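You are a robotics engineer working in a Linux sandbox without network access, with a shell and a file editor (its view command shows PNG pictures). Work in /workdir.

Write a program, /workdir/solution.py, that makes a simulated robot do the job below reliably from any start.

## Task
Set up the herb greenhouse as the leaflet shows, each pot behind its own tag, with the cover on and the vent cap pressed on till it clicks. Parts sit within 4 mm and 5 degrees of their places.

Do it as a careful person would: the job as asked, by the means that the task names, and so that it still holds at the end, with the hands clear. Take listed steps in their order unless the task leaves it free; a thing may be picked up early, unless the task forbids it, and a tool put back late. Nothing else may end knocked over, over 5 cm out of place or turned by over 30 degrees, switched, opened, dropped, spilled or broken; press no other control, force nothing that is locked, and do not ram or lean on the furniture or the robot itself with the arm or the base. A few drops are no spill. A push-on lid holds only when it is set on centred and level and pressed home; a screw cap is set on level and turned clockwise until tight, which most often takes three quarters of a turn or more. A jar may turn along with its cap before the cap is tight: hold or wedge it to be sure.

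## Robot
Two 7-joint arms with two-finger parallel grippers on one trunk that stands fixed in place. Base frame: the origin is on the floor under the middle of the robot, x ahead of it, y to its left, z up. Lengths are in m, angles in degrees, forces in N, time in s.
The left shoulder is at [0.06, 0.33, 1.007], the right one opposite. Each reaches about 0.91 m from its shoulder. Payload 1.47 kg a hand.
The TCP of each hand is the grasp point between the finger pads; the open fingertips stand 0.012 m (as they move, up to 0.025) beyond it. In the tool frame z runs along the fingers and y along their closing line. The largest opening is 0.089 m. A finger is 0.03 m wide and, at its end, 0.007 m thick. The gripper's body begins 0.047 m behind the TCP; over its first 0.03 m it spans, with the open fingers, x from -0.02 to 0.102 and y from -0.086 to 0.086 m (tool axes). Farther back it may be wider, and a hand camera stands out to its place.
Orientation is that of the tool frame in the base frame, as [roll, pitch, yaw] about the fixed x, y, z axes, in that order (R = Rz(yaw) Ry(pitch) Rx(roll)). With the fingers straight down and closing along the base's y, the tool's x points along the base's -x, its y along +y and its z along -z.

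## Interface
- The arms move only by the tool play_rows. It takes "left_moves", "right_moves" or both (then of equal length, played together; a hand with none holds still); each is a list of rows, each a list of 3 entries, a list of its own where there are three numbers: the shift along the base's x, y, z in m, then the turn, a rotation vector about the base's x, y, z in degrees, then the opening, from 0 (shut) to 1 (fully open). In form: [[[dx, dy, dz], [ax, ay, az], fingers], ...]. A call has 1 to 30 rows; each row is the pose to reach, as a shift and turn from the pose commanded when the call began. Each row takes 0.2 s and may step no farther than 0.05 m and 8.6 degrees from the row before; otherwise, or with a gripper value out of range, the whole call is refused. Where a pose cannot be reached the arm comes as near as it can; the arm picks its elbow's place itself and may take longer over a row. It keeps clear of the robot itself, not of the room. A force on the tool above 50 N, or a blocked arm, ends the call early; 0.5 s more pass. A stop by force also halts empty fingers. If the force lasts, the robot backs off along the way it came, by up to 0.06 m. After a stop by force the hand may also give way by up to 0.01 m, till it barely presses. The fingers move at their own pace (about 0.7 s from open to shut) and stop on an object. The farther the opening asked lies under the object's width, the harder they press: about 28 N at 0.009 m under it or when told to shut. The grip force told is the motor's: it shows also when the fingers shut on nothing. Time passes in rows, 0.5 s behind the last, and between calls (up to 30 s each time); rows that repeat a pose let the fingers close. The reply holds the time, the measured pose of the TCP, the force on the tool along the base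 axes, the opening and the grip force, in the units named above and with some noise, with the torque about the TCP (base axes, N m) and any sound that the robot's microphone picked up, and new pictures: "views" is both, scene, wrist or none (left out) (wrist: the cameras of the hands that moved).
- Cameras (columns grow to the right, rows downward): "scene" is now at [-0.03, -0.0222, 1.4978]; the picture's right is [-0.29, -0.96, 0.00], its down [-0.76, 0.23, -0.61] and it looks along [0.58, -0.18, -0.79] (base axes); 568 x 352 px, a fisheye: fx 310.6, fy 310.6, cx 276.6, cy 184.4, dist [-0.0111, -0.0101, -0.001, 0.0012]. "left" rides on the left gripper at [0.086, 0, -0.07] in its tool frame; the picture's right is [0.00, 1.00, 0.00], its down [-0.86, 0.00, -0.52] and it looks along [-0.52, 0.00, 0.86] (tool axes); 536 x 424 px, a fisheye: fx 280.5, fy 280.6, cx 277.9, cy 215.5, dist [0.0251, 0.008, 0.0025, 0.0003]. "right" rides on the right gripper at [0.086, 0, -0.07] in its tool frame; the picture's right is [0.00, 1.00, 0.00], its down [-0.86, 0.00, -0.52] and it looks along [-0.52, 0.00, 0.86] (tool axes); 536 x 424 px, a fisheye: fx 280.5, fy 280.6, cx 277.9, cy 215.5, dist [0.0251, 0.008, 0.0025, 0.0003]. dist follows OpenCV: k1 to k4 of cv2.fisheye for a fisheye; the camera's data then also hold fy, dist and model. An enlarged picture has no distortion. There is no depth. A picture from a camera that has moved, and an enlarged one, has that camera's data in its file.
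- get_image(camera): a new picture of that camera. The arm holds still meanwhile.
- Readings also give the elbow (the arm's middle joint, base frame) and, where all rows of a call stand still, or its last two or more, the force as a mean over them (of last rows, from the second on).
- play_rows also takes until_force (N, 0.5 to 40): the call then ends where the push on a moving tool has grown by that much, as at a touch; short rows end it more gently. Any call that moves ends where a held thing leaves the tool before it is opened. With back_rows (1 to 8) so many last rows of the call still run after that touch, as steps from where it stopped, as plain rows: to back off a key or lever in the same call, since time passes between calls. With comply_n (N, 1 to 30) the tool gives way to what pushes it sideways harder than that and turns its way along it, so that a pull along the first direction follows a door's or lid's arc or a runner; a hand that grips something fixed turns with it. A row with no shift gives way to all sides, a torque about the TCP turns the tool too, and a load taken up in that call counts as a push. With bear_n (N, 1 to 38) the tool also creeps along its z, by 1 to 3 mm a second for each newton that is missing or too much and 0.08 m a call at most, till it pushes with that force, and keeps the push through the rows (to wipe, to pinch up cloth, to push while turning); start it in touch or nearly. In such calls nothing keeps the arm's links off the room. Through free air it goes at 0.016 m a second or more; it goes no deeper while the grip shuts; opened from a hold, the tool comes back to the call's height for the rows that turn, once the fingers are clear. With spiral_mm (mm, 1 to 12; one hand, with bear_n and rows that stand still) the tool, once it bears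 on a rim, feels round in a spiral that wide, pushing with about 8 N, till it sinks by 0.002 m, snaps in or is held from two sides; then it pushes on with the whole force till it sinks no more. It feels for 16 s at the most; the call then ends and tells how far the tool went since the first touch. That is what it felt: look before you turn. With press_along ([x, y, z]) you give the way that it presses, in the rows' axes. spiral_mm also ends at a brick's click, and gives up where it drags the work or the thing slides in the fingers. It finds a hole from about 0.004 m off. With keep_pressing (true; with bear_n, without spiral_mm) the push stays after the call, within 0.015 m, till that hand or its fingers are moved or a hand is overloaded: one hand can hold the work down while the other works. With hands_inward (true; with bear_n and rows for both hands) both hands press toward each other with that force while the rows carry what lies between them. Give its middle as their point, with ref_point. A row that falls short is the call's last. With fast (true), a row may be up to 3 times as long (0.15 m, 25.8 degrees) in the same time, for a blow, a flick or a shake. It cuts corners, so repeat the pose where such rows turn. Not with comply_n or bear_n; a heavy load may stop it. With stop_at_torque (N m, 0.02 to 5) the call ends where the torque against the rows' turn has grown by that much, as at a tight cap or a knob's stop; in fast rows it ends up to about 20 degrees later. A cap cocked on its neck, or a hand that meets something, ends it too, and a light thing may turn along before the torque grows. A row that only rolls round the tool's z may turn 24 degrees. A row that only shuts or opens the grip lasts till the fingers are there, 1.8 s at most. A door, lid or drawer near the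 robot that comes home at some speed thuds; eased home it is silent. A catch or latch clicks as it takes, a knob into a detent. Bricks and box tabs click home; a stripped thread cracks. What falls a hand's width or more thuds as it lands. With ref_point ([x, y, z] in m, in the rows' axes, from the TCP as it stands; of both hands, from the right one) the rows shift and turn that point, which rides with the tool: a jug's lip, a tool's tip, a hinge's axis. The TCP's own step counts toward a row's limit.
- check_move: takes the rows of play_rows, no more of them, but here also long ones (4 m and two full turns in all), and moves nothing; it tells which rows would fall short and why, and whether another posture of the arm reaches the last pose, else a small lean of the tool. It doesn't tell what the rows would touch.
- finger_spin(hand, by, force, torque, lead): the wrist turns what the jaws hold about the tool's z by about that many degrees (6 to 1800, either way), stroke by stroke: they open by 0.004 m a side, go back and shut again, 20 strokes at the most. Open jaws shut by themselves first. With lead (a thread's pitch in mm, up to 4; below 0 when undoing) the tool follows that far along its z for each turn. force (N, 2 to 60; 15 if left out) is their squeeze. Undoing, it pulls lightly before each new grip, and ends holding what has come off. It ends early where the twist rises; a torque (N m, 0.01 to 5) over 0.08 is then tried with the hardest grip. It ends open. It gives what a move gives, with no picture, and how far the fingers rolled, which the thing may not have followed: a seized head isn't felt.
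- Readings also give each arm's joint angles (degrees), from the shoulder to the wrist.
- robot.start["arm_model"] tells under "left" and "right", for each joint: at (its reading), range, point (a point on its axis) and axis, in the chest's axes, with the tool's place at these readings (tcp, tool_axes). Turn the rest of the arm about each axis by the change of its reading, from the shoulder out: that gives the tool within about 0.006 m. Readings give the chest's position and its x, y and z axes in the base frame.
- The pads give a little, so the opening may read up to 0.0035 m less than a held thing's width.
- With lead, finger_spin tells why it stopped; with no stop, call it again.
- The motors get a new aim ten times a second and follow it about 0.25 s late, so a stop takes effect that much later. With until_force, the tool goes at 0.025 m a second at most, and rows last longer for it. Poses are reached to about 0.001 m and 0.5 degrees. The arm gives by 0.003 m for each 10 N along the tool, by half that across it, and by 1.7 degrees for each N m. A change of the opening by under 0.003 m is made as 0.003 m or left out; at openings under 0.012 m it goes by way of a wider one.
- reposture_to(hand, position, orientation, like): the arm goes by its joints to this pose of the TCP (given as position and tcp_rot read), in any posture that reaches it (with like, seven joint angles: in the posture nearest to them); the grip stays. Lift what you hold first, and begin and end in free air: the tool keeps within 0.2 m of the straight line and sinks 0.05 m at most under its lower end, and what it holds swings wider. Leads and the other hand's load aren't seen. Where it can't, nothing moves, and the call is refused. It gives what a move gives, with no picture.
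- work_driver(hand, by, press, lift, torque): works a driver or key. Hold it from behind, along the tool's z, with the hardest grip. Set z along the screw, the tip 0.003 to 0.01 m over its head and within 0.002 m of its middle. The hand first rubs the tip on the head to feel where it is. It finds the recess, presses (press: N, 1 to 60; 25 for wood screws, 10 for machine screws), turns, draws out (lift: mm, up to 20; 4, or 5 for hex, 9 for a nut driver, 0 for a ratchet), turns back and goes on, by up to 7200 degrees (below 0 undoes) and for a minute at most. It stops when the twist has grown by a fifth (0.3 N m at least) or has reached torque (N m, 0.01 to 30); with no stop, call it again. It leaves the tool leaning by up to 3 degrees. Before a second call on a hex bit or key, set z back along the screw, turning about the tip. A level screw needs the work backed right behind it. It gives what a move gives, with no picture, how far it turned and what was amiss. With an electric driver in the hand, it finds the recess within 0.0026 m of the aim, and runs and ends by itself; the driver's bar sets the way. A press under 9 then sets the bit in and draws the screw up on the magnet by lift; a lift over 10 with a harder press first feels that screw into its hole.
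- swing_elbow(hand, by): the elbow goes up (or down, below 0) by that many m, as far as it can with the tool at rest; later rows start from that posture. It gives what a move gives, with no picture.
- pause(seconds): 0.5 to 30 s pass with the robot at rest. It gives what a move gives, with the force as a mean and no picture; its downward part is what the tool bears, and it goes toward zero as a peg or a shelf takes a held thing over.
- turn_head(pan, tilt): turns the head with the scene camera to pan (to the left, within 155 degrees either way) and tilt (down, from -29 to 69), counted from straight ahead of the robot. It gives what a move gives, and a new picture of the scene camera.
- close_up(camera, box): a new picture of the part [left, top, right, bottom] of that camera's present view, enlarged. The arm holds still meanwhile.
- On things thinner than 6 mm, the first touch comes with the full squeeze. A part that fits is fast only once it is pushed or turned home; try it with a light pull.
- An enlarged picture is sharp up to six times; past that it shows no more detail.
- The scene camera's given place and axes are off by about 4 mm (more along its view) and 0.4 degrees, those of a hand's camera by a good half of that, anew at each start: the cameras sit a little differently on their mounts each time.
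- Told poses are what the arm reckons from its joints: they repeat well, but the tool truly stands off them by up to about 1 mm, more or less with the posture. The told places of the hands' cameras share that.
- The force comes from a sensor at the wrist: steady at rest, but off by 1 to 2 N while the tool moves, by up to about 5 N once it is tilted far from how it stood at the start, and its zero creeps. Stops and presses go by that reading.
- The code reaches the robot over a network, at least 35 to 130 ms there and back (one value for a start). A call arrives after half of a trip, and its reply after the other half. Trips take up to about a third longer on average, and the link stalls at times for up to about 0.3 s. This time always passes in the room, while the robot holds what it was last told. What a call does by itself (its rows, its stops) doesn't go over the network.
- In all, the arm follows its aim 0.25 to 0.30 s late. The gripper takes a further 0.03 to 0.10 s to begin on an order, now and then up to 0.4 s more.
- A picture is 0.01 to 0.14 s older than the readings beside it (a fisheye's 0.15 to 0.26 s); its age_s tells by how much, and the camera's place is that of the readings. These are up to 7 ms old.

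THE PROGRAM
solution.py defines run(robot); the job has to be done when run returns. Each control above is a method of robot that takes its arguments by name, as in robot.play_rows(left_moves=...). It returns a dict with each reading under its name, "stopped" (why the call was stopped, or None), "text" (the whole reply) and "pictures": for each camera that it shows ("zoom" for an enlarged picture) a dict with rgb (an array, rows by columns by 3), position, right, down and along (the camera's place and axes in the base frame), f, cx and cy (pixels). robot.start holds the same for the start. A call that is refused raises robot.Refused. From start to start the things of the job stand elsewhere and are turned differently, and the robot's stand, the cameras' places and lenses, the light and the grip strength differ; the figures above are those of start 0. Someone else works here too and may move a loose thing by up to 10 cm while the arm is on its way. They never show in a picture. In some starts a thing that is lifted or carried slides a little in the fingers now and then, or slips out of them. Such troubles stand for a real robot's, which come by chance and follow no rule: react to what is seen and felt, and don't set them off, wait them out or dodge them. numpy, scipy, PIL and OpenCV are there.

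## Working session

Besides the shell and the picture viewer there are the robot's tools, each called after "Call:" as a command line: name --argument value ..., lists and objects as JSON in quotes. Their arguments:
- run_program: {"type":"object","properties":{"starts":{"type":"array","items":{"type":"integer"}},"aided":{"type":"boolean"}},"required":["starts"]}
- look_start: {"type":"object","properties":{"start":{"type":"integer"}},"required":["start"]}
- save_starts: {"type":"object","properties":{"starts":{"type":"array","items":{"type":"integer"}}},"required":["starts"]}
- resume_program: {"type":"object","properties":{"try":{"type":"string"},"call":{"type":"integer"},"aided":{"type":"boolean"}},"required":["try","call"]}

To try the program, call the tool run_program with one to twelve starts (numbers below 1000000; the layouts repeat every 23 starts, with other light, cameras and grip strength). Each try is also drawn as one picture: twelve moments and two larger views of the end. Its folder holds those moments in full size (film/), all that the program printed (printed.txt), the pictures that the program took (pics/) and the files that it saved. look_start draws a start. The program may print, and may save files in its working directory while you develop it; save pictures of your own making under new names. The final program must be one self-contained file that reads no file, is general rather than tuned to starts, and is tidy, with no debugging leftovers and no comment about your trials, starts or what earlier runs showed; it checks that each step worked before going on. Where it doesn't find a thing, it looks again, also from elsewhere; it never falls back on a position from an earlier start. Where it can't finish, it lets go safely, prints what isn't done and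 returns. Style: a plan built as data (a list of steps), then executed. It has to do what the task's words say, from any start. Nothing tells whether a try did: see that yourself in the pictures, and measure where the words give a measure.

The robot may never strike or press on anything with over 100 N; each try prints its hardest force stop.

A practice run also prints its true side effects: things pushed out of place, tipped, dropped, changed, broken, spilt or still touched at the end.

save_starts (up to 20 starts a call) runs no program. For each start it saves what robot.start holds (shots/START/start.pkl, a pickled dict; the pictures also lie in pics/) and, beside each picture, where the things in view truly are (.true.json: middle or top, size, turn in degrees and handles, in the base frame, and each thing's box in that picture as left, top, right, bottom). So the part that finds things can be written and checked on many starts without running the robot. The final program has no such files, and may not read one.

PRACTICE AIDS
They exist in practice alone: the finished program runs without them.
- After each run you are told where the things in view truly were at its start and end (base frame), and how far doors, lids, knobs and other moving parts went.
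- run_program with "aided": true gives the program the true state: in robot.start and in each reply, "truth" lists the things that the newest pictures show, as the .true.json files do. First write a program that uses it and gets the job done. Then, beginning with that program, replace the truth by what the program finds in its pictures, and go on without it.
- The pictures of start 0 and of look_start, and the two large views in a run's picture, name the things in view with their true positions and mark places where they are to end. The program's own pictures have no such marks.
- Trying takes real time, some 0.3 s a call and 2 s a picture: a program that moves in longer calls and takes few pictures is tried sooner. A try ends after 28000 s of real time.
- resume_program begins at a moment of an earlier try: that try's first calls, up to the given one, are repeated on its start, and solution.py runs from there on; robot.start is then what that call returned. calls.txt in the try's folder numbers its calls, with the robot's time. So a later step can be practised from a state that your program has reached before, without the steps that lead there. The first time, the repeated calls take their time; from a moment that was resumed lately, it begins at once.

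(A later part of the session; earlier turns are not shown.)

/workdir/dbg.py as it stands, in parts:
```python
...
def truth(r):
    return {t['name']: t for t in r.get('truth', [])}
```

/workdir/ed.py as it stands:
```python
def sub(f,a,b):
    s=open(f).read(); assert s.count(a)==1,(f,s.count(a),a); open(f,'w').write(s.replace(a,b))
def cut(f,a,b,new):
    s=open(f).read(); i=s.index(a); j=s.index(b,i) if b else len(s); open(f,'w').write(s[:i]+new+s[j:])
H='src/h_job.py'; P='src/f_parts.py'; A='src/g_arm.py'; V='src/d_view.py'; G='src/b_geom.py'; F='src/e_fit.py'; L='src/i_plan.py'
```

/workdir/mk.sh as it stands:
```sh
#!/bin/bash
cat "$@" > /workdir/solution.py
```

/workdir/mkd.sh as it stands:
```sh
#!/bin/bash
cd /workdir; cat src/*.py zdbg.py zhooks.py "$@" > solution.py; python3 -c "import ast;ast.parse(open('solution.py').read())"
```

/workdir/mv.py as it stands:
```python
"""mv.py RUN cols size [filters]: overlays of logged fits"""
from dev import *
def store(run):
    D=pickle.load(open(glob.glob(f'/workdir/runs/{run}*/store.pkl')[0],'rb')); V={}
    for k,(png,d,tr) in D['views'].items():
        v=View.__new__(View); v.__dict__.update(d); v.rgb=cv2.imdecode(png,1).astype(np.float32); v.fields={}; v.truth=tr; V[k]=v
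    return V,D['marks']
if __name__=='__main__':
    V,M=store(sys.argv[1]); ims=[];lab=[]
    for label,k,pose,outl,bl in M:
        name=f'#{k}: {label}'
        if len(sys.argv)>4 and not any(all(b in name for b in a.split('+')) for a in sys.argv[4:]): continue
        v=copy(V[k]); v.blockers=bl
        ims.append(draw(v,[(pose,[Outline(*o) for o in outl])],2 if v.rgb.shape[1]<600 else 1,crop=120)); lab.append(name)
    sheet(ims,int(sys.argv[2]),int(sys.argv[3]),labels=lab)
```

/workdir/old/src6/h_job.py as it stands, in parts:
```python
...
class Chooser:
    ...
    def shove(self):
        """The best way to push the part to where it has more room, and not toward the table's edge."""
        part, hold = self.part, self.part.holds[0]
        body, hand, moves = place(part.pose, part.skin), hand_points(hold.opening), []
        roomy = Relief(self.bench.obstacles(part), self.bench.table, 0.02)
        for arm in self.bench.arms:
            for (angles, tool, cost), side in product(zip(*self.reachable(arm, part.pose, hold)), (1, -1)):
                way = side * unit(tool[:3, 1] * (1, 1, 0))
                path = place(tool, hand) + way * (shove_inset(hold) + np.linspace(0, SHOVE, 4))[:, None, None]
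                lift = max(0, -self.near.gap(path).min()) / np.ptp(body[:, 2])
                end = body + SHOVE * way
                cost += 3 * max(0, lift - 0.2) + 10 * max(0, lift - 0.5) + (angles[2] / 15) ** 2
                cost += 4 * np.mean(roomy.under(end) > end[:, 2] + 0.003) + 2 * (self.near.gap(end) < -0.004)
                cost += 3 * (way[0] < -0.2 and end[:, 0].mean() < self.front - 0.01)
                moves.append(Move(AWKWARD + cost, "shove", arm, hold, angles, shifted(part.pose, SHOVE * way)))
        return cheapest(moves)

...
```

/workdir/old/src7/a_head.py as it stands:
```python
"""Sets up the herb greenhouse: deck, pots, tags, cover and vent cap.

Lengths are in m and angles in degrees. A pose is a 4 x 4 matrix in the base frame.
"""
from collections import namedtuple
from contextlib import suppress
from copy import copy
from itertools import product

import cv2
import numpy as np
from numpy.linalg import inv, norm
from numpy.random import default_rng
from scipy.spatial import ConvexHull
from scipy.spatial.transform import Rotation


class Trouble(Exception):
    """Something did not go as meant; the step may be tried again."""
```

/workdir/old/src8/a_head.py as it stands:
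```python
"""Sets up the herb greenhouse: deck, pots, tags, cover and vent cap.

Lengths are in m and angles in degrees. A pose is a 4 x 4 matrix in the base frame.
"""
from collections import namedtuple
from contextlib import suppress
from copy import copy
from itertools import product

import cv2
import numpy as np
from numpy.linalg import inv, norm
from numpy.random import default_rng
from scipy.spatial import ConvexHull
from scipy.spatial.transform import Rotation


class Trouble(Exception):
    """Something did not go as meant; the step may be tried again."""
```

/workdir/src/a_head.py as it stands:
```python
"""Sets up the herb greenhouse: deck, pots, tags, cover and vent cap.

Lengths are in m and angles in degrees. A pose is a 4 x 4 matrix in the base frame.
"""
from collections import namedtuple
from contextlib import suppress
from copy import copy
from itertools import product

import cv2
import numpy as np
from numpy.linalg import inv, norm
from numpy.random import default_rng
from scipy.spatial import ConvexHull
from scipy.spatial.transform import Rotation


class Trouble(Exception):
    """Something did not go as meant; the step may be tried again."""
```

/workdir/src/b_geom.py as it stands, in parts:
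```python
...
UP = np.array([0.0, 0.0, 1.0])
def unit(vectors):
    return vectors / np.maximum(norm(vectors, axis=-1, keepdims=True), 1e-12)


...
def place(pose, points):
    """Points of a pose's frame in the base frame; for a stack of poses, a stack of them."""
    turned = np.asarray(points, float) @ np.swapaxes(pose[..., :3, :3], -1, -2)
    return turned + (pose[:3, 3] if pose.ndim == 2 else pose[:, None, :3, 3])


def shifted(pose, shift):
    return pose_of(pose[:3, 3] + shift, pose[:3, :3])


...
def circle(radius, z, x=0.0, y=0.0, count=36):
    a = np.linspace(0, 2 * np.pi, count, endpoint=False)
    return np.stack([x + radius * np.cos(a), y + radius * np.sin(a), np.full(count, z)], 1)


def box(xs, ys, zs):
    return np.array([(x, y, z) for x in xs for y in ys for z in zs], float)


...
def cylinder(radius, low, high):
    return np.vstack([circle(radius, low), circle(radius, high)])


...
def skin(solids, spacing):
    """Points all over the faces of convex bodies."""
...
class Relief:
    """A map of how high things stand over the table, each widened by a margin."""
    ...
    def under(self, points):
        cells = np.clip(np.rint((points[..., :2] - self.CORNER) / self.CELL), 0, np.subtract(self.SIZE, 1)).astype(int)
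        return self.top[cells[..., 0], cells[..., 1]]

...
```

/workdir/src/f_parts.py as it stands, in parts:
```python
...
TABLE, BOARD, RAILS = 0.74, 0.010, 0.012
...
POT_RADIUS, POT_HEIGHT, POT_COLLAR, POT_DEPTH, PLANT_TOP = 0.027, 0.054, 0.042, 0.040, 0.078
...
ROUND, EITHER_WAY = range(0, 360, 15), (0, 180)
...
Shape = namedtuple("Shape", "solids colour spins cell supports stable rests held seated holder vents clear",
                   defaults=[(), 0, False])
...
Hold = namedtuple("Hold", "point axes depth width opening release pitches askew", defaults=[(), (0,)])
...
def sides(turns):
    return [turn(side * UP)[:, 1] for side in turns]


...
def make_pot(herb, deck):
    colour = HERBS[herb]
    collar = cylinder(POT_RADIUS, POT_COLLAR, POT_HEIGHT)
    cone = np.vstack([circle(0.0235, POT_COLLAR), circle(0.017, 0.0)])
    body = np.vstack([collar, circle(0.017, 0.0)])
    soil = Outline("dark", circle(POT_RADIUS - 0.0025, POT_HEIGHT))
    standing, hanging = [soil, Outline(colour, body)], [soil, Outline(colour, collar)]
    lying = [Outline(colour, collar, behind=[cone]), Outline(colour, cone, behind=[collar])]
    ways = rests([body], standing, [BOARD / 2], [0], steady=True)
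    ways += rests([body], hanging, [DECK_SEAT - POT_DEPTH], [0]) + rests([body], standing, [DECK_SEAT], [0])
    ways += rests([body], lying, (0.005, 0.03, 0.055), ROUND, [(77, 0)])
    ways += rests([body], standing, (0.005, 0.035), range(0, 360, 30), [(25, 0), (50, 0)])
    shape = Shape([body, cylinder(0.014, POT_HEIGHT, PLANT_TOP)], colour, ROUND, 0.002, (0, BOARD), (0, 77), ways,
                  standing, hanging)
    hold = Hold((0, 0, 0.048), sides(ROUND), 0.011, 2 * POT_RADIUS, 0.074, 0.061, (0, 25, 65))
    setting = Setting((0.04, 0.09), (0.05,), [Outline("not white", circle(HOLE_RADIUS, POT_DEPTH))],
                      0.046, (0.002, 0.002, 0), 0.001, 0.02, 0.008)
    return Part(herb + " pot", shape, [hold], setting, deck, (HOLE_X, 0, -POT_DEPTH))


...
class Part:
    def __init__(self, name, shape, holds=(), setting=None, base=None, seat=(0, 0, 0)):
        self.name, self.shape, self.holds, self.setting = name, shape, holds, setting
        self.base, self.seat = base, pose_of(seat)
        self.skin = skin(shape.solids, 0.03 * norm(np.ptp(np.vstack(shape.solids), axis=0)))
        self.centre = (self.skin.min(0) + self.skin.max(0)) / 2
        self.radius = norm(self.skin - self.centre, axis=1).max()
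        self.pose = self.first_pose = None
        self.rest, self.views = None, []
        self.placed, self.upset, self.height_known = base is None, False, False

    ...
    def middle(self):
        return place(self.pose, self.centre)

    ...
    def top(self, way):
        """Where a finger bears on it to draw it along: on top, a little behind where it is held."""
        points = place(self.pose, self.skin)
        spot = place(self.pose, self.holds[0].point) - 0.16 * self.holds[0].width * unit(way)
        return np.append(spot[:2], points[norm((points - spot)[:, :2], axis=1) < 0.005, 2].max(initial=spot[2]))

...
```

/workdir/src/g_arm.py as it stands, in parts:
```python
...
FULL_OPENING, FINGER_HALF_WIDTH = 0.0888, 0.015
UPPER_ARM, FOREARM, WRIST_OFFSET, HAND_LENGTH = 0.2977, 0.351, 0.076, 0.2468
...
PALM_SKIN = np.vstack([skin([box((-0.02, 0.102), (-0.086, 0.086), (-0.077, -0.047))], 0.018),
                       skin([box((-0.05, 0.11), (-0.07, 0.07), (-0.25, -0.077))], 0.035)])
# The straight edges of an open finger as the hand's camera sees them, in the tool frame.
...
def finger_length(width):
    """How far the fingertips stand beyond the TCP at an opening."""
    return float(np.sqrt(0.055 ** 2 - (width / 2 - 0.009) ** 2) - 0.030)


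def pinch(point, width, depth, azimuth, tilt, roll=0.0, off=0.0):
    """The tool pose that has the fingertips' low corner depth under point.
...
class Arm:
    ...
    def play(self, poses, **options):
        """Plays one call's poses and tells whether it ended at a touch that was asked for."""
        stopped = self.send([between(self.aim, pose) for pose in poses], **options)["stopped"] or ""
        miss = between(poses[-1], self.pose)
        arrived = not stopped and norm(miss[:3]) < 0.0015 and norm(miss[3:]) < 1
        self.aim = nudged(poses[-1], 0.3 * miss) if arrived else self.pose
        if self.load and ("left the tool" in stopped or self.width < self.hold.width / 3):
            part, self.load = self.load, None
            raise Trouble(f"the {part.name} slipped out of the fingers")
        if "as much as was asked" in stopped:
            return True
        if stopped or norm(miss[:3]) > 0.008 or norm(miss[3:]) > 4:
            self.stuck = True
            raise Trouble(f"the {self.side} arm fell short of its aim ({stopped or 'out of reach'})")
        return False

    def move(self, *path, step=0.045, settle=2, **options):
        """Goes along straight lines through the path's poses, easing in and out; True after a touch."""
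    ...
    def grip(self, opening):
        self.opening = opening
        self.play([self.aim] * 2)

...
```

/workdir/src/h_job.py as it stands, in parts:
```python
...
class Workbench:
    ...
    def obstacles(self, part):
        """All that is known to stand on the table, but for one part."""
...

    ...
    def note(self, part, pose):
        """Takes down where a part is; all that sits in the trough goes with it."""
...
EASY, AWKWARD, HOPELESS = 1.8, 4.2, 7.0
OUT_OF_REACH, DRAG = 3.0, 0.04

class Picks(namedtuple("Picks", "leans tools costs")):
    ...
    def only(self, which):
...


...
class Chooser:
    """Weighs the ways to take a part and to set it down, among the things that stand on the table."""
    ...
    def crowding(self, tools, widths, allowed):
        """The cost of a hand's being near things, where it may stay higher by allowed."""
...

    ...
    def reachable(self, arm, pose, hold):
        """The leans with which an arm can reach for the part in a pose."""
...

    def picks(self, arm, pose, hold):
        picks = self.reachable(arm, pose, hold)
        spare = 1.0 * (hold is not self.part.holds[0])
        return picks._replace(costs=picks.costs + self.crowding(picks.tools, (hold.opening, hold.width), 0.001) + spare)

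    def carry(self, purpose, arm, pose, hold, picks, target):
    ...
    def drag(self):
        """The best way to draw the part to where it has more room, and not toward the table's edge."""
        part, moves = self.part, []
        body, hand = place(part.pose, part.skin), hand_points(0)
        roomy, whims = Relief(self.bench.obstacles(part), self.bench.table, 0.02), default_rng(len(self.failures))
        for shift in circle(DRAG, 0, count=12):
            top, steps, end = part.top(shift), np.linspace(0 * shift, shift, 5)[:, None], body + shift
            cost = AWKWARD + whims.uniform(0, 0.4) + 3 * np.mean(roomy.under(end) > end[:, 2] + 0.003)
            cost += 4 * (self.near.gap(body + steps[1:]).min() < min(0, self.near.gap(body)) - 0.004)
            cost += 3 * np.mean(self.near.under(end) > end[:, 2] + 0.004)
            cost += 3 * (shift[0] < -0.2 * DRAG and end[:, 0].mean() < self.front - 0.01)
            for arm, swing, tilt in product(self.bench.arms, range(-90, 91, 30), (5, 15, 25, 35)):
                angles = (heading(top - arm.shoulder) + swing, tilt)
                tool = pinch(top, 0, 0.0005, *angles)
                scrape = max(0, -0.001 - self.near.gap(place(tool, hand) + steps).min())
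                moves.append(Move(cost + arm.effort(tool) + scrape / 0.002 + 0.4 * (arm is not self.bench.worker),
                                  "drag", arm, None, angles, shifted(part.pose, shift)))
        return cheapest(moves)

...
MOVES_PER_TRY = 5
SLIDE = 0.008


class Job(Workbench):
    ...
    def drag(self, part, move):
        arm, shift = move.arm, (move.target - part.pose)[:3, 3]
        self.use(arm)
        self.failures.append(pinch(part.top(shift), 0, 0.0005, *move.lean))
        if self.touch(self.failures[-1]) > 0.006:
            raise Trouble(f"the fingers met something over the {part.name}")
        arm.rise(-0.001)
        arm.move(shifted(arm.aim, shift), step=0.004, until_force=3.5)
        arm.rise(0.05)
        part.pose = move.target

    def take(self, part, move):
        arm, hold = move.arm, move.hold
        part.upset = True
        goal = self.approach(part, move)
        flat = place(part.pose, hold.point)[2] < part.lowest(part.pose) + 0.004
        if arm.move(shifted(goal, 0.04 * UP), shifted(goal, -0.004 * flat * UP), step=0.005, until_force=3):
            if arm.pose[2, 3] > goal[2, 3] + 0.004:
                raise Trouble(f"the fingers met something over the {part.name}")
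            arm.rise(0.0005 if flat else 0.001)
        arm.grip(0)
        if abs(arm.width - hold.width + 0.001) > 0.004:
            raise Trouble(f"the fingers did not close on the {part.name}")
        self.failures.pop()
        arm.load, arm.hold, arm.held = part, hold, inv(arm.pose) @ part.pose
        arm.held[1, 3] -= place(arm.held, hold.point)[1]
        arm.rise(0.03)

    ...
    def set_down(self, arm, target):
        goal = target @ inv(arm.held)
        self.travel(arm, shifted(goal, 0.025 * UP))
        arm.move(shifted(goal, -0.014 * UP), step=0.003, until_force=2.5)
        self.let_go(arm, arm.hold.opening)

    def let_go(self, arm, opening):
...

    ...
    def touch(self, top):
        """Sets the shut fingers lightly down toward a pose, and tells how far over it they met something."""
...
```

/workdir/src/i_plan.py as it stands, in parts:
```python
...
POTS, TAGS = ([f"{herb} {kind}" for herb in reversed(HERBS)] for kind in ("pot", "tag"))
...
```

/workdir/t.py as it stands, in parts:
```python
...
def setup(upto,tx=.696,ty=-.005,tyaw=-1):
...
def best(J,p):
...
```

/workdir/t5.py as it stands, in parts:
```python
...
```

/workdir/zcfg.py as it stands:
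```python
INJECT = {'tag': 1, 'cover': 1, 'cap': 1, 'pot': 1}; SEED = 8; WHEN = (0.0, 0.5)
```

View /workdir/tmp/m2.png

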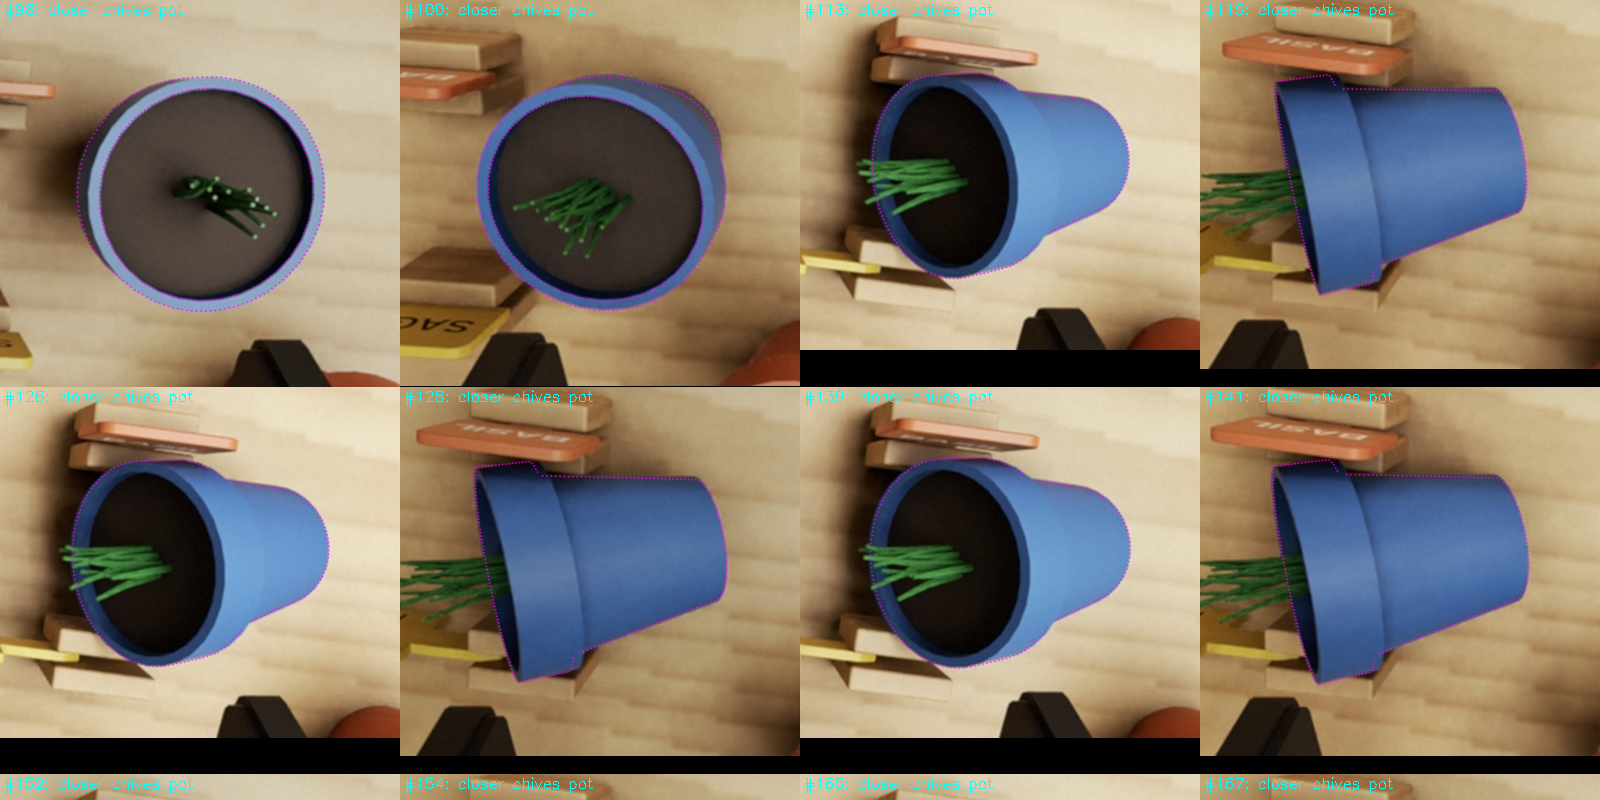

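```bash
cd /workdir && grep -n "TAKE\|DRAG\|SET DOWN\|TROUBLE\|INJECT\|closer chives pot" runs/040_start73/log.txt | grep -n "chives pot" | cut -c1-210 | awk 'NR<=12 || NR>=96' | head -60; python3 mv.py 040_start73 4 400 "closer chives pot" >/dev/null; python3 - <<'E'
from PIL import Image
im=Image.open('/workdir/tmp/m.png'); print(im.size); im.crop((0,0,im.size[0],min(400,im.size[1]))).save('/workdir/tmp/m2.png')
E
```

```text
8:171:[107 232.5]  TAKE chives pot seat 0.25 l [-30.  25.   0.   0.] -> [719.2 -12.  753.7] y-0.7 t0.0
9:178:[112 242.1]  INJECT DROP chives pot 9 29
10:180:[113 245.5]  TROUBLE in put (injected) chives pot dropped
11:192:[122 258.3]  closer chives pot 0.80 rest 3 [735.8 167.  758.6] y-81.7 t78.1 | err [-0.7 -0.1  0.6] yaw 0.0 true tilt 77
12:193:[122 258.3]  DRAG chives pot drag 4.21 l (-44.9314408484206, 25) -> [735.8 207.  758.6] y43.4 t78.1 shift [ 0. 40.  0.]
13:208:[135 285.2]  closer chives pot 0.86 rest 3 [728.  166.9 758.1] y33.6 t78.9 | err [-0.8  0.8  0.6] yaw 0.0 true tilt 78
14:209:[135 285.2]  DRAG chives pot drag 4.26 l (-44.37742098608145, 25) -> [748.  201.6 758.1] y55.4 t78.9 shift [20.  34.6  0. ]
15:224:[148 315.2]  closer chives pot 0.72 rest 3 [723.3 163.7 757.7] y-74.9 t79.1 | err [-0.8 -0.5  0.1] yaw 0.0 true tilt 78
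16:225:[148 315.2]  DRAG chives pot drag 4.24 l (-44.329358736827864, 25) -> [723.3 203.7 757.7] y56.0 t79.1 shift [ 0. 40.  0.]
17:240:[161 343.6]  closer chives pot 0.79 rest 3 [721.4 165.2 757.1] y-40.0 t78.0 | err [-0.5  0.1  0.2] yaw 0.0 true tilt 78
18:241:[161 343.6]  DRAG chives pot drag 4.29 l (-43.670041887237375, 25) -> [756.  185.2 757.1] y59.6 t78.0 shift [34.6 20.   0. ]
19:256:[174 379.1]  closer chives pot 0.82 rest 3 [720.2 154.4 759.3] y22.3 t78.8 | err [-0.6  0.6  0.8] yaw 0.0 true tilt 77
107:908:[672 1473.4]   DRAG chives pot drag 4.36 l (-15.820021253127537, 5) -> [649.4 186.5 757.5] y89.7 t78.7 shift [ 0. 40.  0.]
108:923:[685 1501.4]   closer chives pot 0.82 rest 3 [649.5 146.4 757.7] y14.2 t78.6 | err [-0.4 -0.3  0.4] yaw 0.0 true tilt 78
109:924:[685 1501.4]   DRAG chives pot drag 4.23 l (-15.900955284107459, 5) -> [669.5 181.1 757.7] y85.1 t78.6 shift [20.  34.6  0. ]
110:939:[698 1529.5]   closer chives pot 0.83 rest 3 [649.4 146.6 758.3] y51.2 t79.0 | err [-0.4  0.6  0.8] yaw 0.0 true tilt 78
111:940:[698 1529.5]   DRAG chives pot drag 4.41 l (-15.372172009545027, 5) -> [614.7 166.6 758.3] y79.8 t79.0 shift [-34.6  20.    0. ]
112:955:[711 1559.6]   closer chives pot 0.78 rest 3 [619.  144.3 758.9] y53.5 t79.7 | err [0.  0.4 0.9] yaw 0.0 true tilt 78
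113:956:[711 1559.6]   DRAG chives pot drag 4.25 l (-16.765299974393297, 5) -> [639.  179.  758.9] y82.4 t79.7 shift [20.  34.6  0. ]
114:971:[724 1587.7]   closer chives pot 0.84 rest 3 [618.7 144.2 758.4] y-5.1 t79.2 | err [-0.4  0.5  0.7] yaw 0.0 true tilt 78
115:972:[724 1587.7]   DRAG chives pot drag 4.22 l (-16.746939785627255, 5) -> [618.7 184.2 758.4] y84.5 t79.2 shift [ 0. 40.  0.]
116:981:[731 1608.2]   TROUBLE in put the chives pot can't be laid so that it can be put in
117:982:[731 1608.2]  TROUBLE in look_over the chives pot can't be laid so that it can be put in
118:988:[736 1612.5]   TROUBLE in check_seated the chives pot does not sit in its place
119:1000:[744 1622.7]   closer chives pot 0.85 rest 3 [618.3 145.  758.7] y-36.1 t79.2 | err [-0.6  0.9  1. ] yaw 0.0 true tilt 78
120:1001:[744 1622.7]   DRAG chives pot drag 4.25 l (-16.74634269911107, 5) -> [638.3 179.7 758.7] y88.2 t79.2 shift [20.  34.6  0. ]
121:1016:[757 1650.8]   closer chives pot 0.82 rest 4 [618.3 144.1 757.9] y9.4 t78.9 | err [-0.9  0.3  0.4] yaw 0.0 true tilt 78
122:1017:[757 1650.8]   DRAG chives pot drag 4.24 l (-16.566313386057836, 5) -> [598.3 178.7 757.9] y86.3 t78.9 shift [-20.   34.6   0. ]
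123:1032:[770 1678.4]   closer chives pot 0.81 rest 3 [614.7 146.5 758.1] y10.7 t80.1 | err [-0.8 -0.3 -0.2] yaw 0.0 true tilt 78
124:1033:[770 1678.4]   DRAG chives pot drag 4.21 l (-16.874002449430115, 15) -> [634.7 181.1 758.1] y85.7 t80.1 shift [20.  34.6  0. ]
125:1048:[783 1706.0]   closer chives pot 0.85 rest 3 [615.1 146.5 758.4] y31.1 t79.3 | err [-0.5  0.7  0.6] yaw 0.0 true tilt 78
126:1049:[783 1706.0]   DRAG chives pot drag 4.26 l (-16.64182040106064, 5) -> [595.1 181.1 758.4] y86.7 t79.3 shift [-20.   34.6   0. ]
127:1064:[796 1733.7]   closer chives pot 0.88 rest 3 [613.3 146.6 758.2] y14.3 t79.1 | err [-0.2  0.6  0.6] yaw 0.0 true tilt 78
128:1065:[796 1733.7]   DRAG chives pot drag 4.40 l (-16.696369387829552, 5) -> [593.3 181.2 758.2] y84.2 t79.1 shift [-20.   34.6   0. ]
129:1074:[803 1754.9]   TROUBLE in put the chives pot can't be laid so that it can be put in
130:1075:[803 1754.9]  TROUBLE in look_over the chives pot can't be laid so that it can be put in
131:1083:[810 1762.0]   TROUBLE in check_seated the chives pot does not sit in its place
132:1095:[818 1772.3]   closer chives pot 0.79 rest 3 [612.6 147.1 757.2] y42.9 t78.4 | err [-0.9 -0.3  0. ] yaw 0.0 true tilt 78
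133:1096:[818 1772.3]   DRAG chives pot drag 4.23 l (-16.35747039942571, 5) -> [578.  167.1 757.2] y86.5 t78.4 shift [-34.6  20.    0. ]
134:1111:[831 1800.3]   closer chives pot 0.82 rest 4 [607.2 147.8 758. ] y15.9 t79.1 | err [-0.1  0.3  0.4] yaw 0.0 true tilt 78
135:1112:[831 1800.3]   DRAG chives pot drag 4.24 l (-17.119913958781225, 5) -> [607.2 187.8 758. ] y82.5 t79.1 shift [ 0. 40.  0.]
136:1127:[844 1827.8]   closer chives pot 0.78 rest 3 [606.7 147.6 757.8] y9.1 t78.9 | err [-0.7  0.4  0.3] yaw 0.0 true tilt 78
137:1128:[844 1827.8]   DRAG chives pot drag 4.41 l (-17.14048592061929, 5) -> [626.7 182.3 757.8] y81.6 t78.9 shift [20.  34.6  0. ]
138:1143:[857 1855.4]   closer chives pot 0.82 rest 3 [605.8 147.2 758.6] y-47.5 t79.3 | err [-0.5  0.2  0.9] yaw 0.0 true tilt 78
139:1144:[857 1855.4]   DRAG chives pot drag 4.21 l (-16.578869929614623, 5) -> [571.2 167.2 758.6] y81.5 t79.3 shift [-34.6  20.    0. ]
140:1159:[870 1886.2]   closer chives pot 0.76 rest 4 [573.1 144.3 757. ] y75.2 t79.3 | err [-0.3 -0.3 -0.8] yaw 0.0 true tilt 78
141:1160:[870 1886.2]   TAKE chives pot aside 0.35 l [ 9.4  5.  -8.9 -0.3] -> [539.1 226.3 766.9] y68.7 t77.0
142:1167:[875 1910.1]   TROUBLE in put the chives pot slipped out of the fingers
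143:1168:[875 1910.1]  TROUBLE in look_over the chives pot slipped out of the fingers
144:1178:[884 1924.1]   TROUBLE in check_seated the chives pot does not sit in its place
145:1190:[892 1934.8]   closer chives pot 0.72 rest 3 [583.9 141.6 756.1] y-24.7 t76.9 | err [-1.3 -0.1 -1.1] yaw 0.0 true tilt 77
146:1191:[892 1934.8]   TAKE chives pot aside 0.77 l [ 11.9   5.  -10.1  -0.3] -> [539.1 226.3 766.9] y68.7 t77.0
148:1210:[907 1976.6]   closer chives pot 0.75 rest 3 [538.9 222.  766.2] y-22.6 t77.7 | err [-1.1 -0.3 -0.5] yaw 0.0 true tilt 77
149:1211:[907 1976.6]   TAKE chives pot seat 1.21 l [ -4.3 -20.   -4.2   0.3] -> [719.  -10.1 753.7] y44.2 t0.0
(1600, 10800)
```

View /workdir/tmp/m2.png

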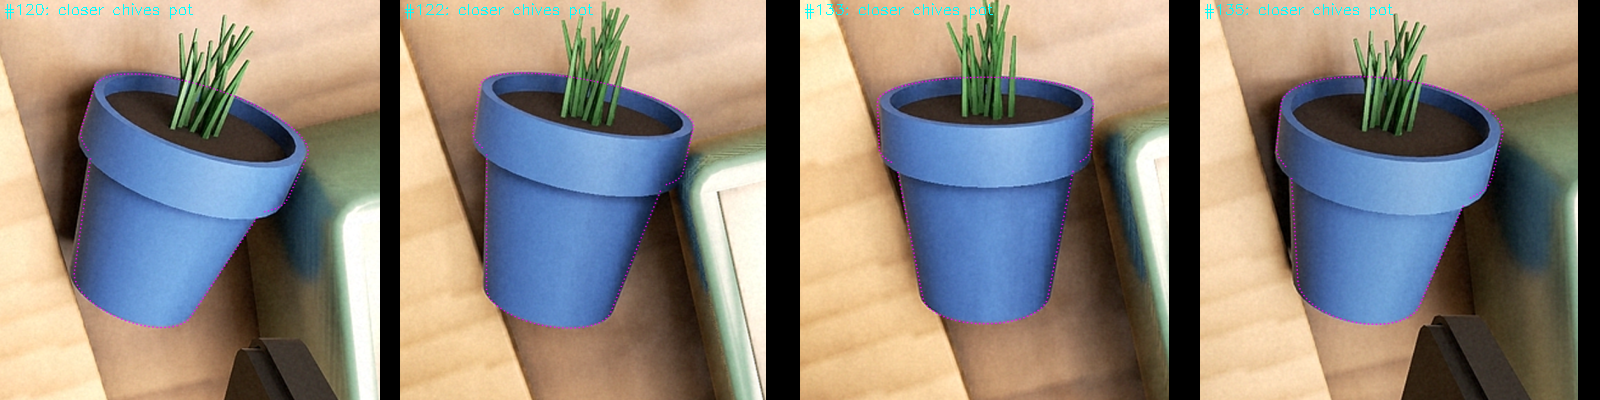

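```bash
cd /workdir && for s in 71 75; do echo == $s; n=$(grep -n "passed its limit\|stopped in row.*limit" runs/040_start$s/log.txt | head -1 | cut -d: -f1); grep -n "limit" runs/040_start$s/calls.txt | cut -c1-200; [ -n "$n" ] && sed -n "$((n-14)),$((n+3))p" runs/040_start$s/log.txt | cut -c1-220; done; echo == 74;  n=$(grep -n "blocked" runs/040_start74/log.txt | head -1 | cut -d: -f1); sed -n "$((n-16)),$((n+3))p" runs/040_start74/log.txt | cut -c1-220
```

```text
== 71
[259 520.2]   . l play 9 [603.  267.1 853.2] w 0.0887 g 0.0 F [-0.1  0.   0.1] [ -5  15  12 124 -11  27  16]  
[260 520.2]   search chives tag 1.00 rest 2 [635.3 336.5 749.3] y-12.1 t91.5 | err [-1.7 -1.7 -2.4] yaw -12.1 true tilt 90
[260 520.2]   search chives tag 1.00 rest 2 [636. 338. 750.] y16.9 t91.7 | err [-1.   0.1 -1.7] yaw 16.9 true tilt 90
[260 520.2]  closer chives tag 0.96 rest 3 [636.3 337.3 752.3] y10.7 t92.1 | err [-0.6 -0.7  0.4] yaw 10.7 true tilt 90
[260 520.2]  TAKE chives tag aside 0.40 l [0.1 5.  0.4 0. ] -> [600.4 125.9 741.5] y-28.9 t90.0
[261 528.9]   . l play 7 [603.8 337.2 825. ] w 0.0499 g 0.0 F [ 0.  -0.1  0.3] [-11  22  11 116  -7  38   5]  
[262 528.9]  take chives tag sup 0.65 seen 0.83 moved [ 0.1 -0.   0.4 -0.  -1.  -0.1] | err [-0.6 -0.7  0.3] yaw 6.9 true tilt 90
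[262 528.9]     check sup 0.98 seen 0.83
[263 532.4]  . l play 15 [602.5 337.4 773.6] w 0.0499 g 0.1 F [ 0.2 -0.1  0.9] [-10  28   9 117  -9  31   6] stopped in row 14 (left hand): the force on the tool changed by as muc 
[264 533.9]  . l play 4 [602.5 337.4 773.6] w 0.0499 g 0.4 F [ 0.  -0.3  0.7] [-10  28   9 117  -9  31   6]  
[265 535.3]  . l play 2 [602.7 336.8 774.9] w 0.036 g 28.0 F [ 0.3 -2.2  2.5] [-10  27  10 117  -9  31   5]  
[266 536.9]  . l play 5 [602.9 337.7 803.8] w 0.036 g 27.4 F [-0.1 -0.1  0.2] [-11  24  10 116  -8  35   5]  
[266 536.9]  SET DOWN [600.4 125.9 741.5] y-28.9 t90.0
[267 542.0]   . l play 22 [568.7 125.9 790.4] w 0.036 g 28.1 F [ 0.2 -0.4  0.2] [ 10  28  13 112 -11  39  30]  
[268 544.8]   . l play 17 [568.5 126.3 766.7] w 0.0 g 22.7 F [-0.4  0.4  3.1] [ 10  31  12 112 -12  36  30] stopped in row 11 (left hand): the force on the tool passed its limit  
[268 544.8]   TROUBLE in set_down the chives tag slipped out of the fingers
[268 544.8]  TROUBLE in put the chives tag slipped out of the fingers
[268 544.8] === RECOVER
== 75
[487 981.7]  . l play 13 [694.1  -1.6 941.7] w 0.0888 g 0.0 F [-0.9 -0.5 -0.6] [ 13  38  20  77 -17  48   9]  
[488 981.7]  search trough 1.00 rest 0 [696.4  -6.2 740. ] y-0.6 t0.0 | err [ 0.4 -1.2  0. ] yaw 0.4 true tilt 0
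[489 985.2]  . l play 13 [741.9 293.7 891. ] w 0.0888 g 0.0 F [-0.8  0.  -1.1] [ -6  36  12  85 -10  45   5]  
[490 985.2]  search basil tag 1.00 rest 2 [750.  303.1 752.1] y16.0 t93.7 | err [ 0.  -0.4 -0.5] yaw 17.0 true tilt 90
[491 990.3]   . l play 8 [711.5 377.  856.4] w 0.0888 g 0.0 F [-0.6 -0.6 -0.6] [-17  31  14 102  -9  29  -2]  
[493 992.8]   . l play 9 [714.8 237.  856.9] w 0.0888 g 0.0 F [-0.9 -0.3 -0.8] [ -1  34  12  94 -12  38  14]  
[494 992.8]   search basil tag 0.56 rest 7 [749.3 300.9 746.9] y-114.9 t72.6 | err [0.7 0.6 3.4] yaw 66.1 true tilt 90
[494 992.8]   search basil tag 1.00 rest 2 [749.4 302.5 752.2] y22.7 t92.3 | err [-0.6 -0.9  0.2] yaw 23.7 true tilt 90
[494 992.8]  closer basil tag 0.99 rest 10 [749.8 302.6 751.7] y-18.5 t90.6 | err [-0.2 -1.   0.4] yaw -17.5 true tilt 90
[494 992.8]  TAKE basil tag aside 1.17 l [-90.8   0.    0.6   0. ] -> [ 593.3 -100.9  741.5] y-95.7 t90.0
[495 1003.9]   . l play 17 [724.9 303.  822.6] w 0.0621 g 0.1 F [-0.7 -0.3 -0.8] [-15  50  27  72 -23  62 -77]  
[496 1003.9]  take basil tag sup 0.76 seen 0.84 moved [-0.1 -0.   0.  -0.5  0.5 -0.2] | err [-0.3 -0.9  0.7] yaw -77.7 true tilt 90
[496 1003.9]     check sup 1.00 seen 0.86
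[497 1007.7]  . l play 15 [724.7 303.2 770.5] w 0.0621 g 0.1 F [-0.5 -0.2  1.5] [-14  54  26  73 -24  57 -76]  
[498 1009.0]  . l play 2 [726.3 303.  777. ] w 0.0 g 21.4 F [-1.6 -0.4  2.4] [-15  54  26  73 -24  57 -76] stopped in row 1 (left hand): the force on the tool passed its limit a 
[498 1009.0]  TROUBLE in put the left arm fell short of its aim (stopped in row 1 (left hand): the force on the tool passed its limit at 50 N (the readings are from after the stop); the commanded pose is now the measured
[498 1009.0] === RECOVER
[499 1009.9]  . l play 7 [726.7 303.3 802.1] w 0.0 g 21.3 F [-1.1  0.  -0.4] [-15  52  26  73 -24  59 -76] stopped in row 3 (left hand): the held thing left the tool; the comman 
== 74
[146 305.7] === RECOVER
[147 307.3]  . l play 5 [852.6 191.1 809.2] w 0.0745 g 0.1 F [-1.7 -1.1  0.8] [-16  69  40  63 -20  24 -31]  
[147 307.3] === PUT chives pot
[148 310.2]  . l play 11 [686.1 119.6 937.4] w 0.0884 g 0.0 F [-1.4 -0.6  0. ] [ -4  25  25 101 -18  32  12]  
[149 310.2]  search trough 0.99 rest 0 [705.5 113.  740. ] y5.9 t0.0 | err [-0.5  1.   0. ] yaw -0.1 true tilt 0
[150 313.1]  . l play 10 [813.3 199.7 878.3] w 0.0884 g 0.1 F [-1.9 -1.   0.2] [ -2  47  16  77 -21  29  12]  
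[151 313.1]  search chives pot 0.94 rest 3 [818.8 217.4 754.9] y-19.8 t77.1 | err [-1.9  0.4 -2.4] yaw 0.0 true tilt 77
[152 316.3]   . l play 7 [825.1 270.3 866. ] w 0.0884 g 0.2 F [-2.3 -0.8 -0.1] [-11  49  20  76 -21  28   5]  
[154 318.8]   . l play 9 [801.8 131.8 865.7] w 0.0884 g 0.0 F [-1.9 -0.6  0.4] [  6  48  14  75 -24  29  21]  
[155 318.8]   search chives pot 0.89 rest 4 [818.4 216.8 758.2] y-87.8 t78.8 | err [-1.9 -0.1 -0.2] yaw 0.0 true tilt 77
[155 318.8]   search chives pot 0.92 rest 4 [818.7 216.1 758.7] y-47.8 t77.4 | err [-1.7 -0.6  1.2] yaw 0.0 true tilt 77
[155 318.8]  closer chives pot 0.79 rest 4 [818.6 216.3 757.8] y-92.1 t77.7 | err [-1.6 -0.2  0.1] yaw 0.0 true tilt 77
[155 318.8]  TAKE chives pot aside 0.91 l [-40.1  60.  -17.    0. ] -> [557.8  75.1 756.8] y26.6 t77.0
[156 332.8]   . l play 11 [855.2 194.9 847.3] w 0.0745 g 0.1 F [-0.6 -1.2  1.3] [-33  84  68  69 -22  18 -40]  
[157 332.8]  take chives pot sup 0.59 seen 0.58 moved [ 0.1  0.2 -0.4 -0.7  0.3 -0.2] | err [-1.5 -0.1 -0.2] yaw 0.0 true tilt 77
[157 332.8]     check sup 0.70 seen 0.50
[158 336.3]  . l play 18 [863.2 199.1 820.1] w 0.0745 g 0.1 F [-1.  -0.9  0.9] [-31  88  69  65 -22  18 -46] stopped in row 14 (left hand): the arm was blocked (forearm on somethi 
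[158 336.3]  TROUBLE in put the left arm fell short of its aim (stopped in row 14 (left hand): the arm was blocked (forearm on something outside); the commanded pose is now the measured one)
[158 336.3] === RECOVER
[159 338.3]  . l play 7 [861.9 198.5 896.4] w 0.0745 g 0.0 F [-0.9 -1.2  1.3] [-33  79  68  69 -21  20 -39]  
```

```bash
cd /workdir && python3 - <<'E'
from ed import *
# limited closing
sub(A,'self.width < self.hold.width / 3)','self.width < self.opening + 0.0012)')
sub(H,'''        arm.grip(0)
        if abs(arm.width - hold.width''','''        arm.grip(max(0, hold.width - SQUEEZE))
        if abs(arm.width - hold.width''')
sub(H,'SLIDE = 0.008\n','SQUEEZE, SLIDE = 0.012, 0.008\n')
# wrist housing
sub(A,'''                       skin([box((-0.05, 0.11), (-0.07, 0.07), (-0.25, -0.077))], 0.035)])''','''                       skin([box((-0.05, 0.11), (-0.07, 0.07), (-0.25, -0.077))], 0.035),
                       circle(WRIST_OFFSET + 0.05, -HAND_LENGTH, count=24)])''')
# drag memory
sub('src/a_head.py','from numpy.random import default_rng\n','')
sub(P,'self.rest, self.views = None, []','self.rest, self.views, self.drags = None, [], []')
sub(H,'''        roomy, whims = Relief(self.bench.obstacles(part), self.bench.table, 0.02), default_rng(len(self.failures))
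''','''        roomy = Relief(self.bench.obstacles(part), self.bench.table, 0.02)
        in_vain = [unit(shift) for start, shift in part.drags if norm(start - part.middle()) < 0.02]
''')
sub(H,'''            cost = AWKWARD + whims.uniform(0, 0.4) + 3 * np.mean(roomy.under(end) > end[:, 2] + 0.003)
''','''            cost = AWKWARD + sum(max(0, unit(shift) @ way) ** 2 for way in in_vain)
            cost += 3 * np.mean(roomy.under(end) > end[:, 2] + 0.003)
''')
sub(H,'''        self.failures.append(pinch(part.top(shift), 0, 0.0005, *move.lean))
        if self.touch(self.failures[-1]) > 0.006:''','''        part.drags.append((part.middle(), shift))
        if self.touch(pinch(part.top(shift), 0, 0.0005, *move.lean)) > 0.006:''')
# cone hold
sub(P,'''    shape = Shape([body, cylinder(0.014, POT_HEIGHT, PLANT_TOP)], colour, ROUND, 0.002, (0, BOARD), (0, 77), ways,
                  standing, hanging)
    hold = Hold((0, 0, 0.048), sides(ROUND), 0.011, 2 * POT_RADIUS, 0.074, 0.061, (0, 25, 65))
''','''    solids = [collar, cone, cylinder(0.014, POT_HEIGHT, PLANT_TOP)]
    shape = Shape(solids, colour, ROUND, 0.002, (0, BOARD), (0, 77), ways, standing, hanging)
    holds = [Hold((0, 0, 0.048), sides(ROUND), 0.011, 2 * POT_RADIUS, 0.074, 0.061, (0, 25, 65)),
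             Hold((0, 0, 0.018), sides(ROUND), 0.009, 0.043, 0.054, 0.074)]
''')
sub(P,'return Part(herb + " pot", shape, [hold],','return Part(herb + " pot", shape, holds,')
sub(H,'''    def picks(self, arm, pose, hold):
        picks = self.reachable(arm, pose, hold)
        spare = 1.0 * (hold is not self.part.holds[0])
        return picks._replace(costs=picks.costs + self.crowding(picks.tools, (hold.opening, hold.width), 0.001) + spare)
''','''    def bulges(self, tools, pose, hold):
        """Whether a wider stretch of the part is in the way of the fingers as they come down and close."""
        points = np.vstack([place(pose, self.part.skin) - height * UP for height in (0, 0.012, 0.024)])
        x, y, z = np.moveaxis(place(inv(tools), points), -1, 0)
        wide = np.abs(y) > hold.width / 2 + 0.003
        return (wide & (np.abs(x) < FINGER_HALF_WIDTH) & (z < finger_length(hold.width))).any(-1)

    def picks(self, arm, pose, hold):
        picks = self.reachable(arm, pose, hold)
        if hold is not self.part.holds[0]:
            picks = picks._replace(costs=picks.costs + SPARE_HOLD).only(~self.bulges(picks.tools, pose, hold))
        return picks._replace(costs=picks.costs + self.crowding(picks.tools, (hold.opening, hold.width), 0.001))
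''')
sub(H,'OUT_OF_REACH, DRAG = 3.0, 0.04','SPARE_HOLD, OUT_OF_REACH, DRAG = 1.0, 3.0, 0.04')
sub(H,'''        arm.move(shifted(goal, -0.014 * UP), step=0.003, until_force=2.5)
        self.let_go(arm, arm.hold.opening)
''','''        arm.move(shifted(goal, -0.014 * UP), step=0.002, until_force=2.5)
        self.let_go(arm, max(arm.hold.opening, arm.hold.release))
''')
E
cat > t6.py <<'E'
from t import *
for run,name,keys in (('040_start57','chives pot',(115,128,300)),('040_start73','chives pot',(122,148,685,844)),('040_start74','chives pot',(155,))):
    V,M=store(run); tr=V[12].truth['herb trough']
    for k in keys:
        J,p=setup(name,tr['centre'][0],tr['centre'][1],tr['yaw']+90)
        for n in TAGS+['basil pot','cap']:
            m=[m[2] for m in M if m[0]=='search '+n and 11<m[1]<35][0]; J.note(J.parts[n],m)
        p=J.parts[name]; p.upset=True; p.pose=[m[2] for m in M if m[0]=='closer '+name and m[1]==k][0]
        print(run,k,p.pose[:3,3].round(3),best(J,p))
        C=Chooser(J,p)
        print('   ',[(h.width,a.side[0],C.picks(a,p.pose,h).costs.min(initial=99).round(2)) for h in p.holds for a in J.arms])
        if C.best().purpose=='drag':
            for i in range(6):
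                m=Chooser(J,p).best(); s=(m.target-p.pose)[:3,3]; print('      ',m.purpose,round(m.cost,2),(s*1000).round())
                if m.purpose!='drag': break
                p.drags.append((p.middle(),s))
E
python3 t6.py; python3 t5.py | grep ^039
```

```text
040_start57 115 [0.738 0.396 0.769] aside 1.85 l w0.043 [-265.3   -5.   -15.2   -0.3] -> [0.573 0.07  0.757] t77 13.4s
    [(0.054, 'l', np.float64(5.5)), (0.054, 'r', np.float64(99.0)), (0.043, 'l', np.float64(1.79)), (0.043, 'r', np.float64(99.0))]
040_start57 128 [0.738 0.396 0.767] aside 1.74 l w0.043 [-80.4  -5.    3.3   0.3] -> [0.573 0.07  0.757] t77 12.7s
    [(0.054, 'l', np.float64(5.25)), (0.054, 'r', np.float64(99.0)), (0.043, 'l', np.float64(1.71)), (0.043, 'r', np.float64(99.0))]
040_start57 300 [0.735 0.397 0.766] aside 1.83 l w0.043 [-268.6   10.   -12.9   -0.3] -> [0.575 0.305 0.767] t77 12.8s
    [(0.054, 'l', np.float64(5.83)), (0.054, 'r', np.float64(99.0)), (0.043, 'l', np.float64(1.77)), (0.043, 'r', np.float64(99.0))]
040_start73 122 [0.736 0.167 0.759] aside 3.30 l w0.043 [-32.5  20.  -31.6  -0.3] -> [0.575 0.262 0.767] t77 12.6s
    [(0.054, 'l', np.float64(7.3)), (0.054, 'r', np.float64(99.0)), (0.043, 'l', np.float64(3.15)), (0.043, 'r', np.float64(15.94))]
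040_start73 148 [0.723 0.164 0.758] drag 4.20 l w0.000 [-44.1  25. ] -> [0.758 0.184 0.758] t79 17.9s
    [(0.054, 'l', np.float64(5.79)), (0.054, 'r', np.float64(14.96)), (0.043, 'l', np.float64(7.06)), (0.043, 'r', np.float64(15.39))]
       drag 4.2 [35. 20.  0.]
       drag 4.29 [-35.  20.   0.]
       drag 4.7 [ 0. 40.  0.]
       drag 5.06 [40.  0.  0.]
       drag 5.54 [-35.  20.   0.]
       drag 5.95 [20. 35.  0.]
040_start73 685 [0.649 0.146 0.758] drag 4.22 l w0.000 [-15.7   5. ] -> [0.684 0.166 0.758] t79 8.0s
    [(0.054, 'l', np.float64(9.75)), (0.054, 'r', np.float64(10.89)), (0.043, 'l', np.float64(11.36)), (0.043, 'r', np.float64(11.8))]
       drag 4.22 [35. 20.  0.]
       drag 4.31 [-35.  20.   0.]
       drag 5.22 [35. 20.  0.]
       drag 5.31 [-35.  20.   0.]
       drag 6.22 [35. 20.  0.]
       drag 6.31 [-35.  20.   0.]
040_start73 844 [0.607 0.148 0.758] aside 1.46 l w0.043 [10.2 10.  -0.2 -0.3] -> [0.575 0.262 0.767] t77 14.9s
    [(0.054, 'l', np.float64(7.74)), (0.054, 'r', np.float64(8.88)), (0.043, 'l', np.float64(1.3)), (0.043, 'r', np.float64(1.7))]
040_start74 155 [0.819 0.216 0.758] aside 0.38 l w0.054 [-36.8  40.   -2.4   0. ] -> [0.593 0.074 0.757] t77 11.2s
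    [(0.054, 'l', np.float64(0.1)), (0.054, 'r', np.float64(99.0)), (0.043, 'l', np.float64(1.0)), (0.043, 'r', np.float64(99.0))]
039_start57 187 aside 1.54 l w0.003 [-88.6 -15.    0.1   0. ] -> [0.593 0.013 0.757] t90 5.0s
039_start70 306 aside 1.76 l w0.003 [82.1 50.  -0.4  0. ] -> [0.593 0.003 0.757] t90 3.4s
039_start70 354 drag 4.20 l w0.000 [-54.1  25. ] -> [0.81  0.441 0.779] t103 0.9s
039_start69 316 aside 1.13 l w0.011 [-3.8 15.  -1.2  0. ] -> [ 0.575 -0.04   0.741] t90 2.6s
039_start71 344 aside 1.12 l w0.050 [20.3 20.  -0.1  0. ] -> [0.6   0.309 0.752] t90 1.5s
039_start71 368 aside 1.11 l w0.050 [14.9 20.   0.3  0. ] -> [0.6   0.309 0.752] t90 1.5s
039_start71 392 aside 1.20 l w0.050 [14.1 30.   1.1  0. ] -> [0.6   0.309 0.752] t90 1.5s
```

```bash
cd /workdir && python3 - <<'E'
from ed import *
cut(H,'    def bulges(self','    def picks(self','''    def bulges(self, tools, pose, hold):
        """Whether a wider stretch of the part is in the way of the fingers as they come down and close."""
        hits = []
        for height, gap in ((0, hold.width + 0.006), (0.012, hold.opening - 0.002), (0.024, hold.opening - 0.002)):
            x, y, z = np.moveaxis(place(inv(tools), place(pose, self.part.skin) - height * UP), -1, 0)
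            hits.append((np.abs(x) < FINGER_HALF_WIDTH) & (np.abs(y) > gap / 2) & (z < finger_length(hold.width)))
        return np.any(hits, axis=(0, -1))

''')
E
python3 t5.py | grep ^039; python3 t6.py | grep ^040; ./mkd.sh zcfg.py zinj.py
```

```text
039_start57 187 aside 1.54 l w0.003 [-88.6 -15.    0.1   0. ] -> [0.593 0.013 0.757] t90 4.9s
039_start70 306 aside 1.76 l w0.003 [82.1 50.  -0.4  0. ] -> [0.593 0.003 0.757] t90 3.7s
039_start70 354 aside 1.60 l w0.003 [-104.8  -35.    15.7    0. ] -> [0.575 0.053 0.757] t90 4.3s
039_start69 316 aside 1.13 l w0.011 [-3.8 15.  -1.2  0. ] -> [ 0.575 -0.04   0.741] t90 3.1s
039_start71 344 aside 1.12 l w0.050 [20.3 20.  -0.1  0. ] -> [0.6   0.309 0.752] t90 1.7s
039_start71 368 aside 1.11 l w0.050 [14.9 20.   0.3  0. ] -> [0.6   0.309 0.752] t90 1.6s
039_start71 392 aside 1.20 l w0.050 [14.1 30.   1.1  0. ] -> [0.6   0.309 0.752] t90 1.5s
040_start57 115 [0.738 0.396 0.769] aside 1.85 l w0.043 [-265.3   -5.   -15.2   -0.3] -> [0.573 0.07  0.757] t77 11.3s
040_start57 128 [0.738 0.396 0.767] aside 1.74 l w0.043 [-80.4  -5.    3.3   0.3] -> [0.573 0.07  0.757] t77 12.5s
040_start57 300 [0.735 0.397 0.766] aside 1.83 l w0.043 [-268.6   10.   -12.9   -0.3] -> [0.575 0.305 0.767] t77 12.4s
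040_start73 122 [0.736 0.167 0.759] aside 3.30 l w0.043 [-32.5  20.  -31.6  -0.3] -> [0.575 0.262 0.767] t77 14.4s
040_start73 148 [0.723 0.164 0.758] drag 4.20 l w0.000 [-44.1  25. ] -> [0.758 0.184 0.758] t79 17.2s
040_start73 685 [0.649 0.146 0.758] drag 4.22 l w0.000 [-15.7   5. ] -> [0.684 0.166 0.758] t79 10.3s
040_start73 844 [0.607 0.148 0.758] aside 1.46 l w0.043 [10.2 10.  -0.2 -0.3] -> [0.575 0.262 0.767] t77 19.0s
040_start74 155 [0.819 0.216 0.758] aside 0.38 l w0.054 [-36.8  40.   -2.4   0. ] -> [0.593 0.074 0.757] t77 12.6s
```

```bash
cd /workdir && ./mk.sh src/*.py && python3 -c "import solution" && wc solution.py && (python3 -m pyflakes solution.py 2>&1 | head); awk 'length>120' solution.py | wc -l
```

```text
 1592  9997 82722 solution.py
python3.13: No module named pyflakes
4
```

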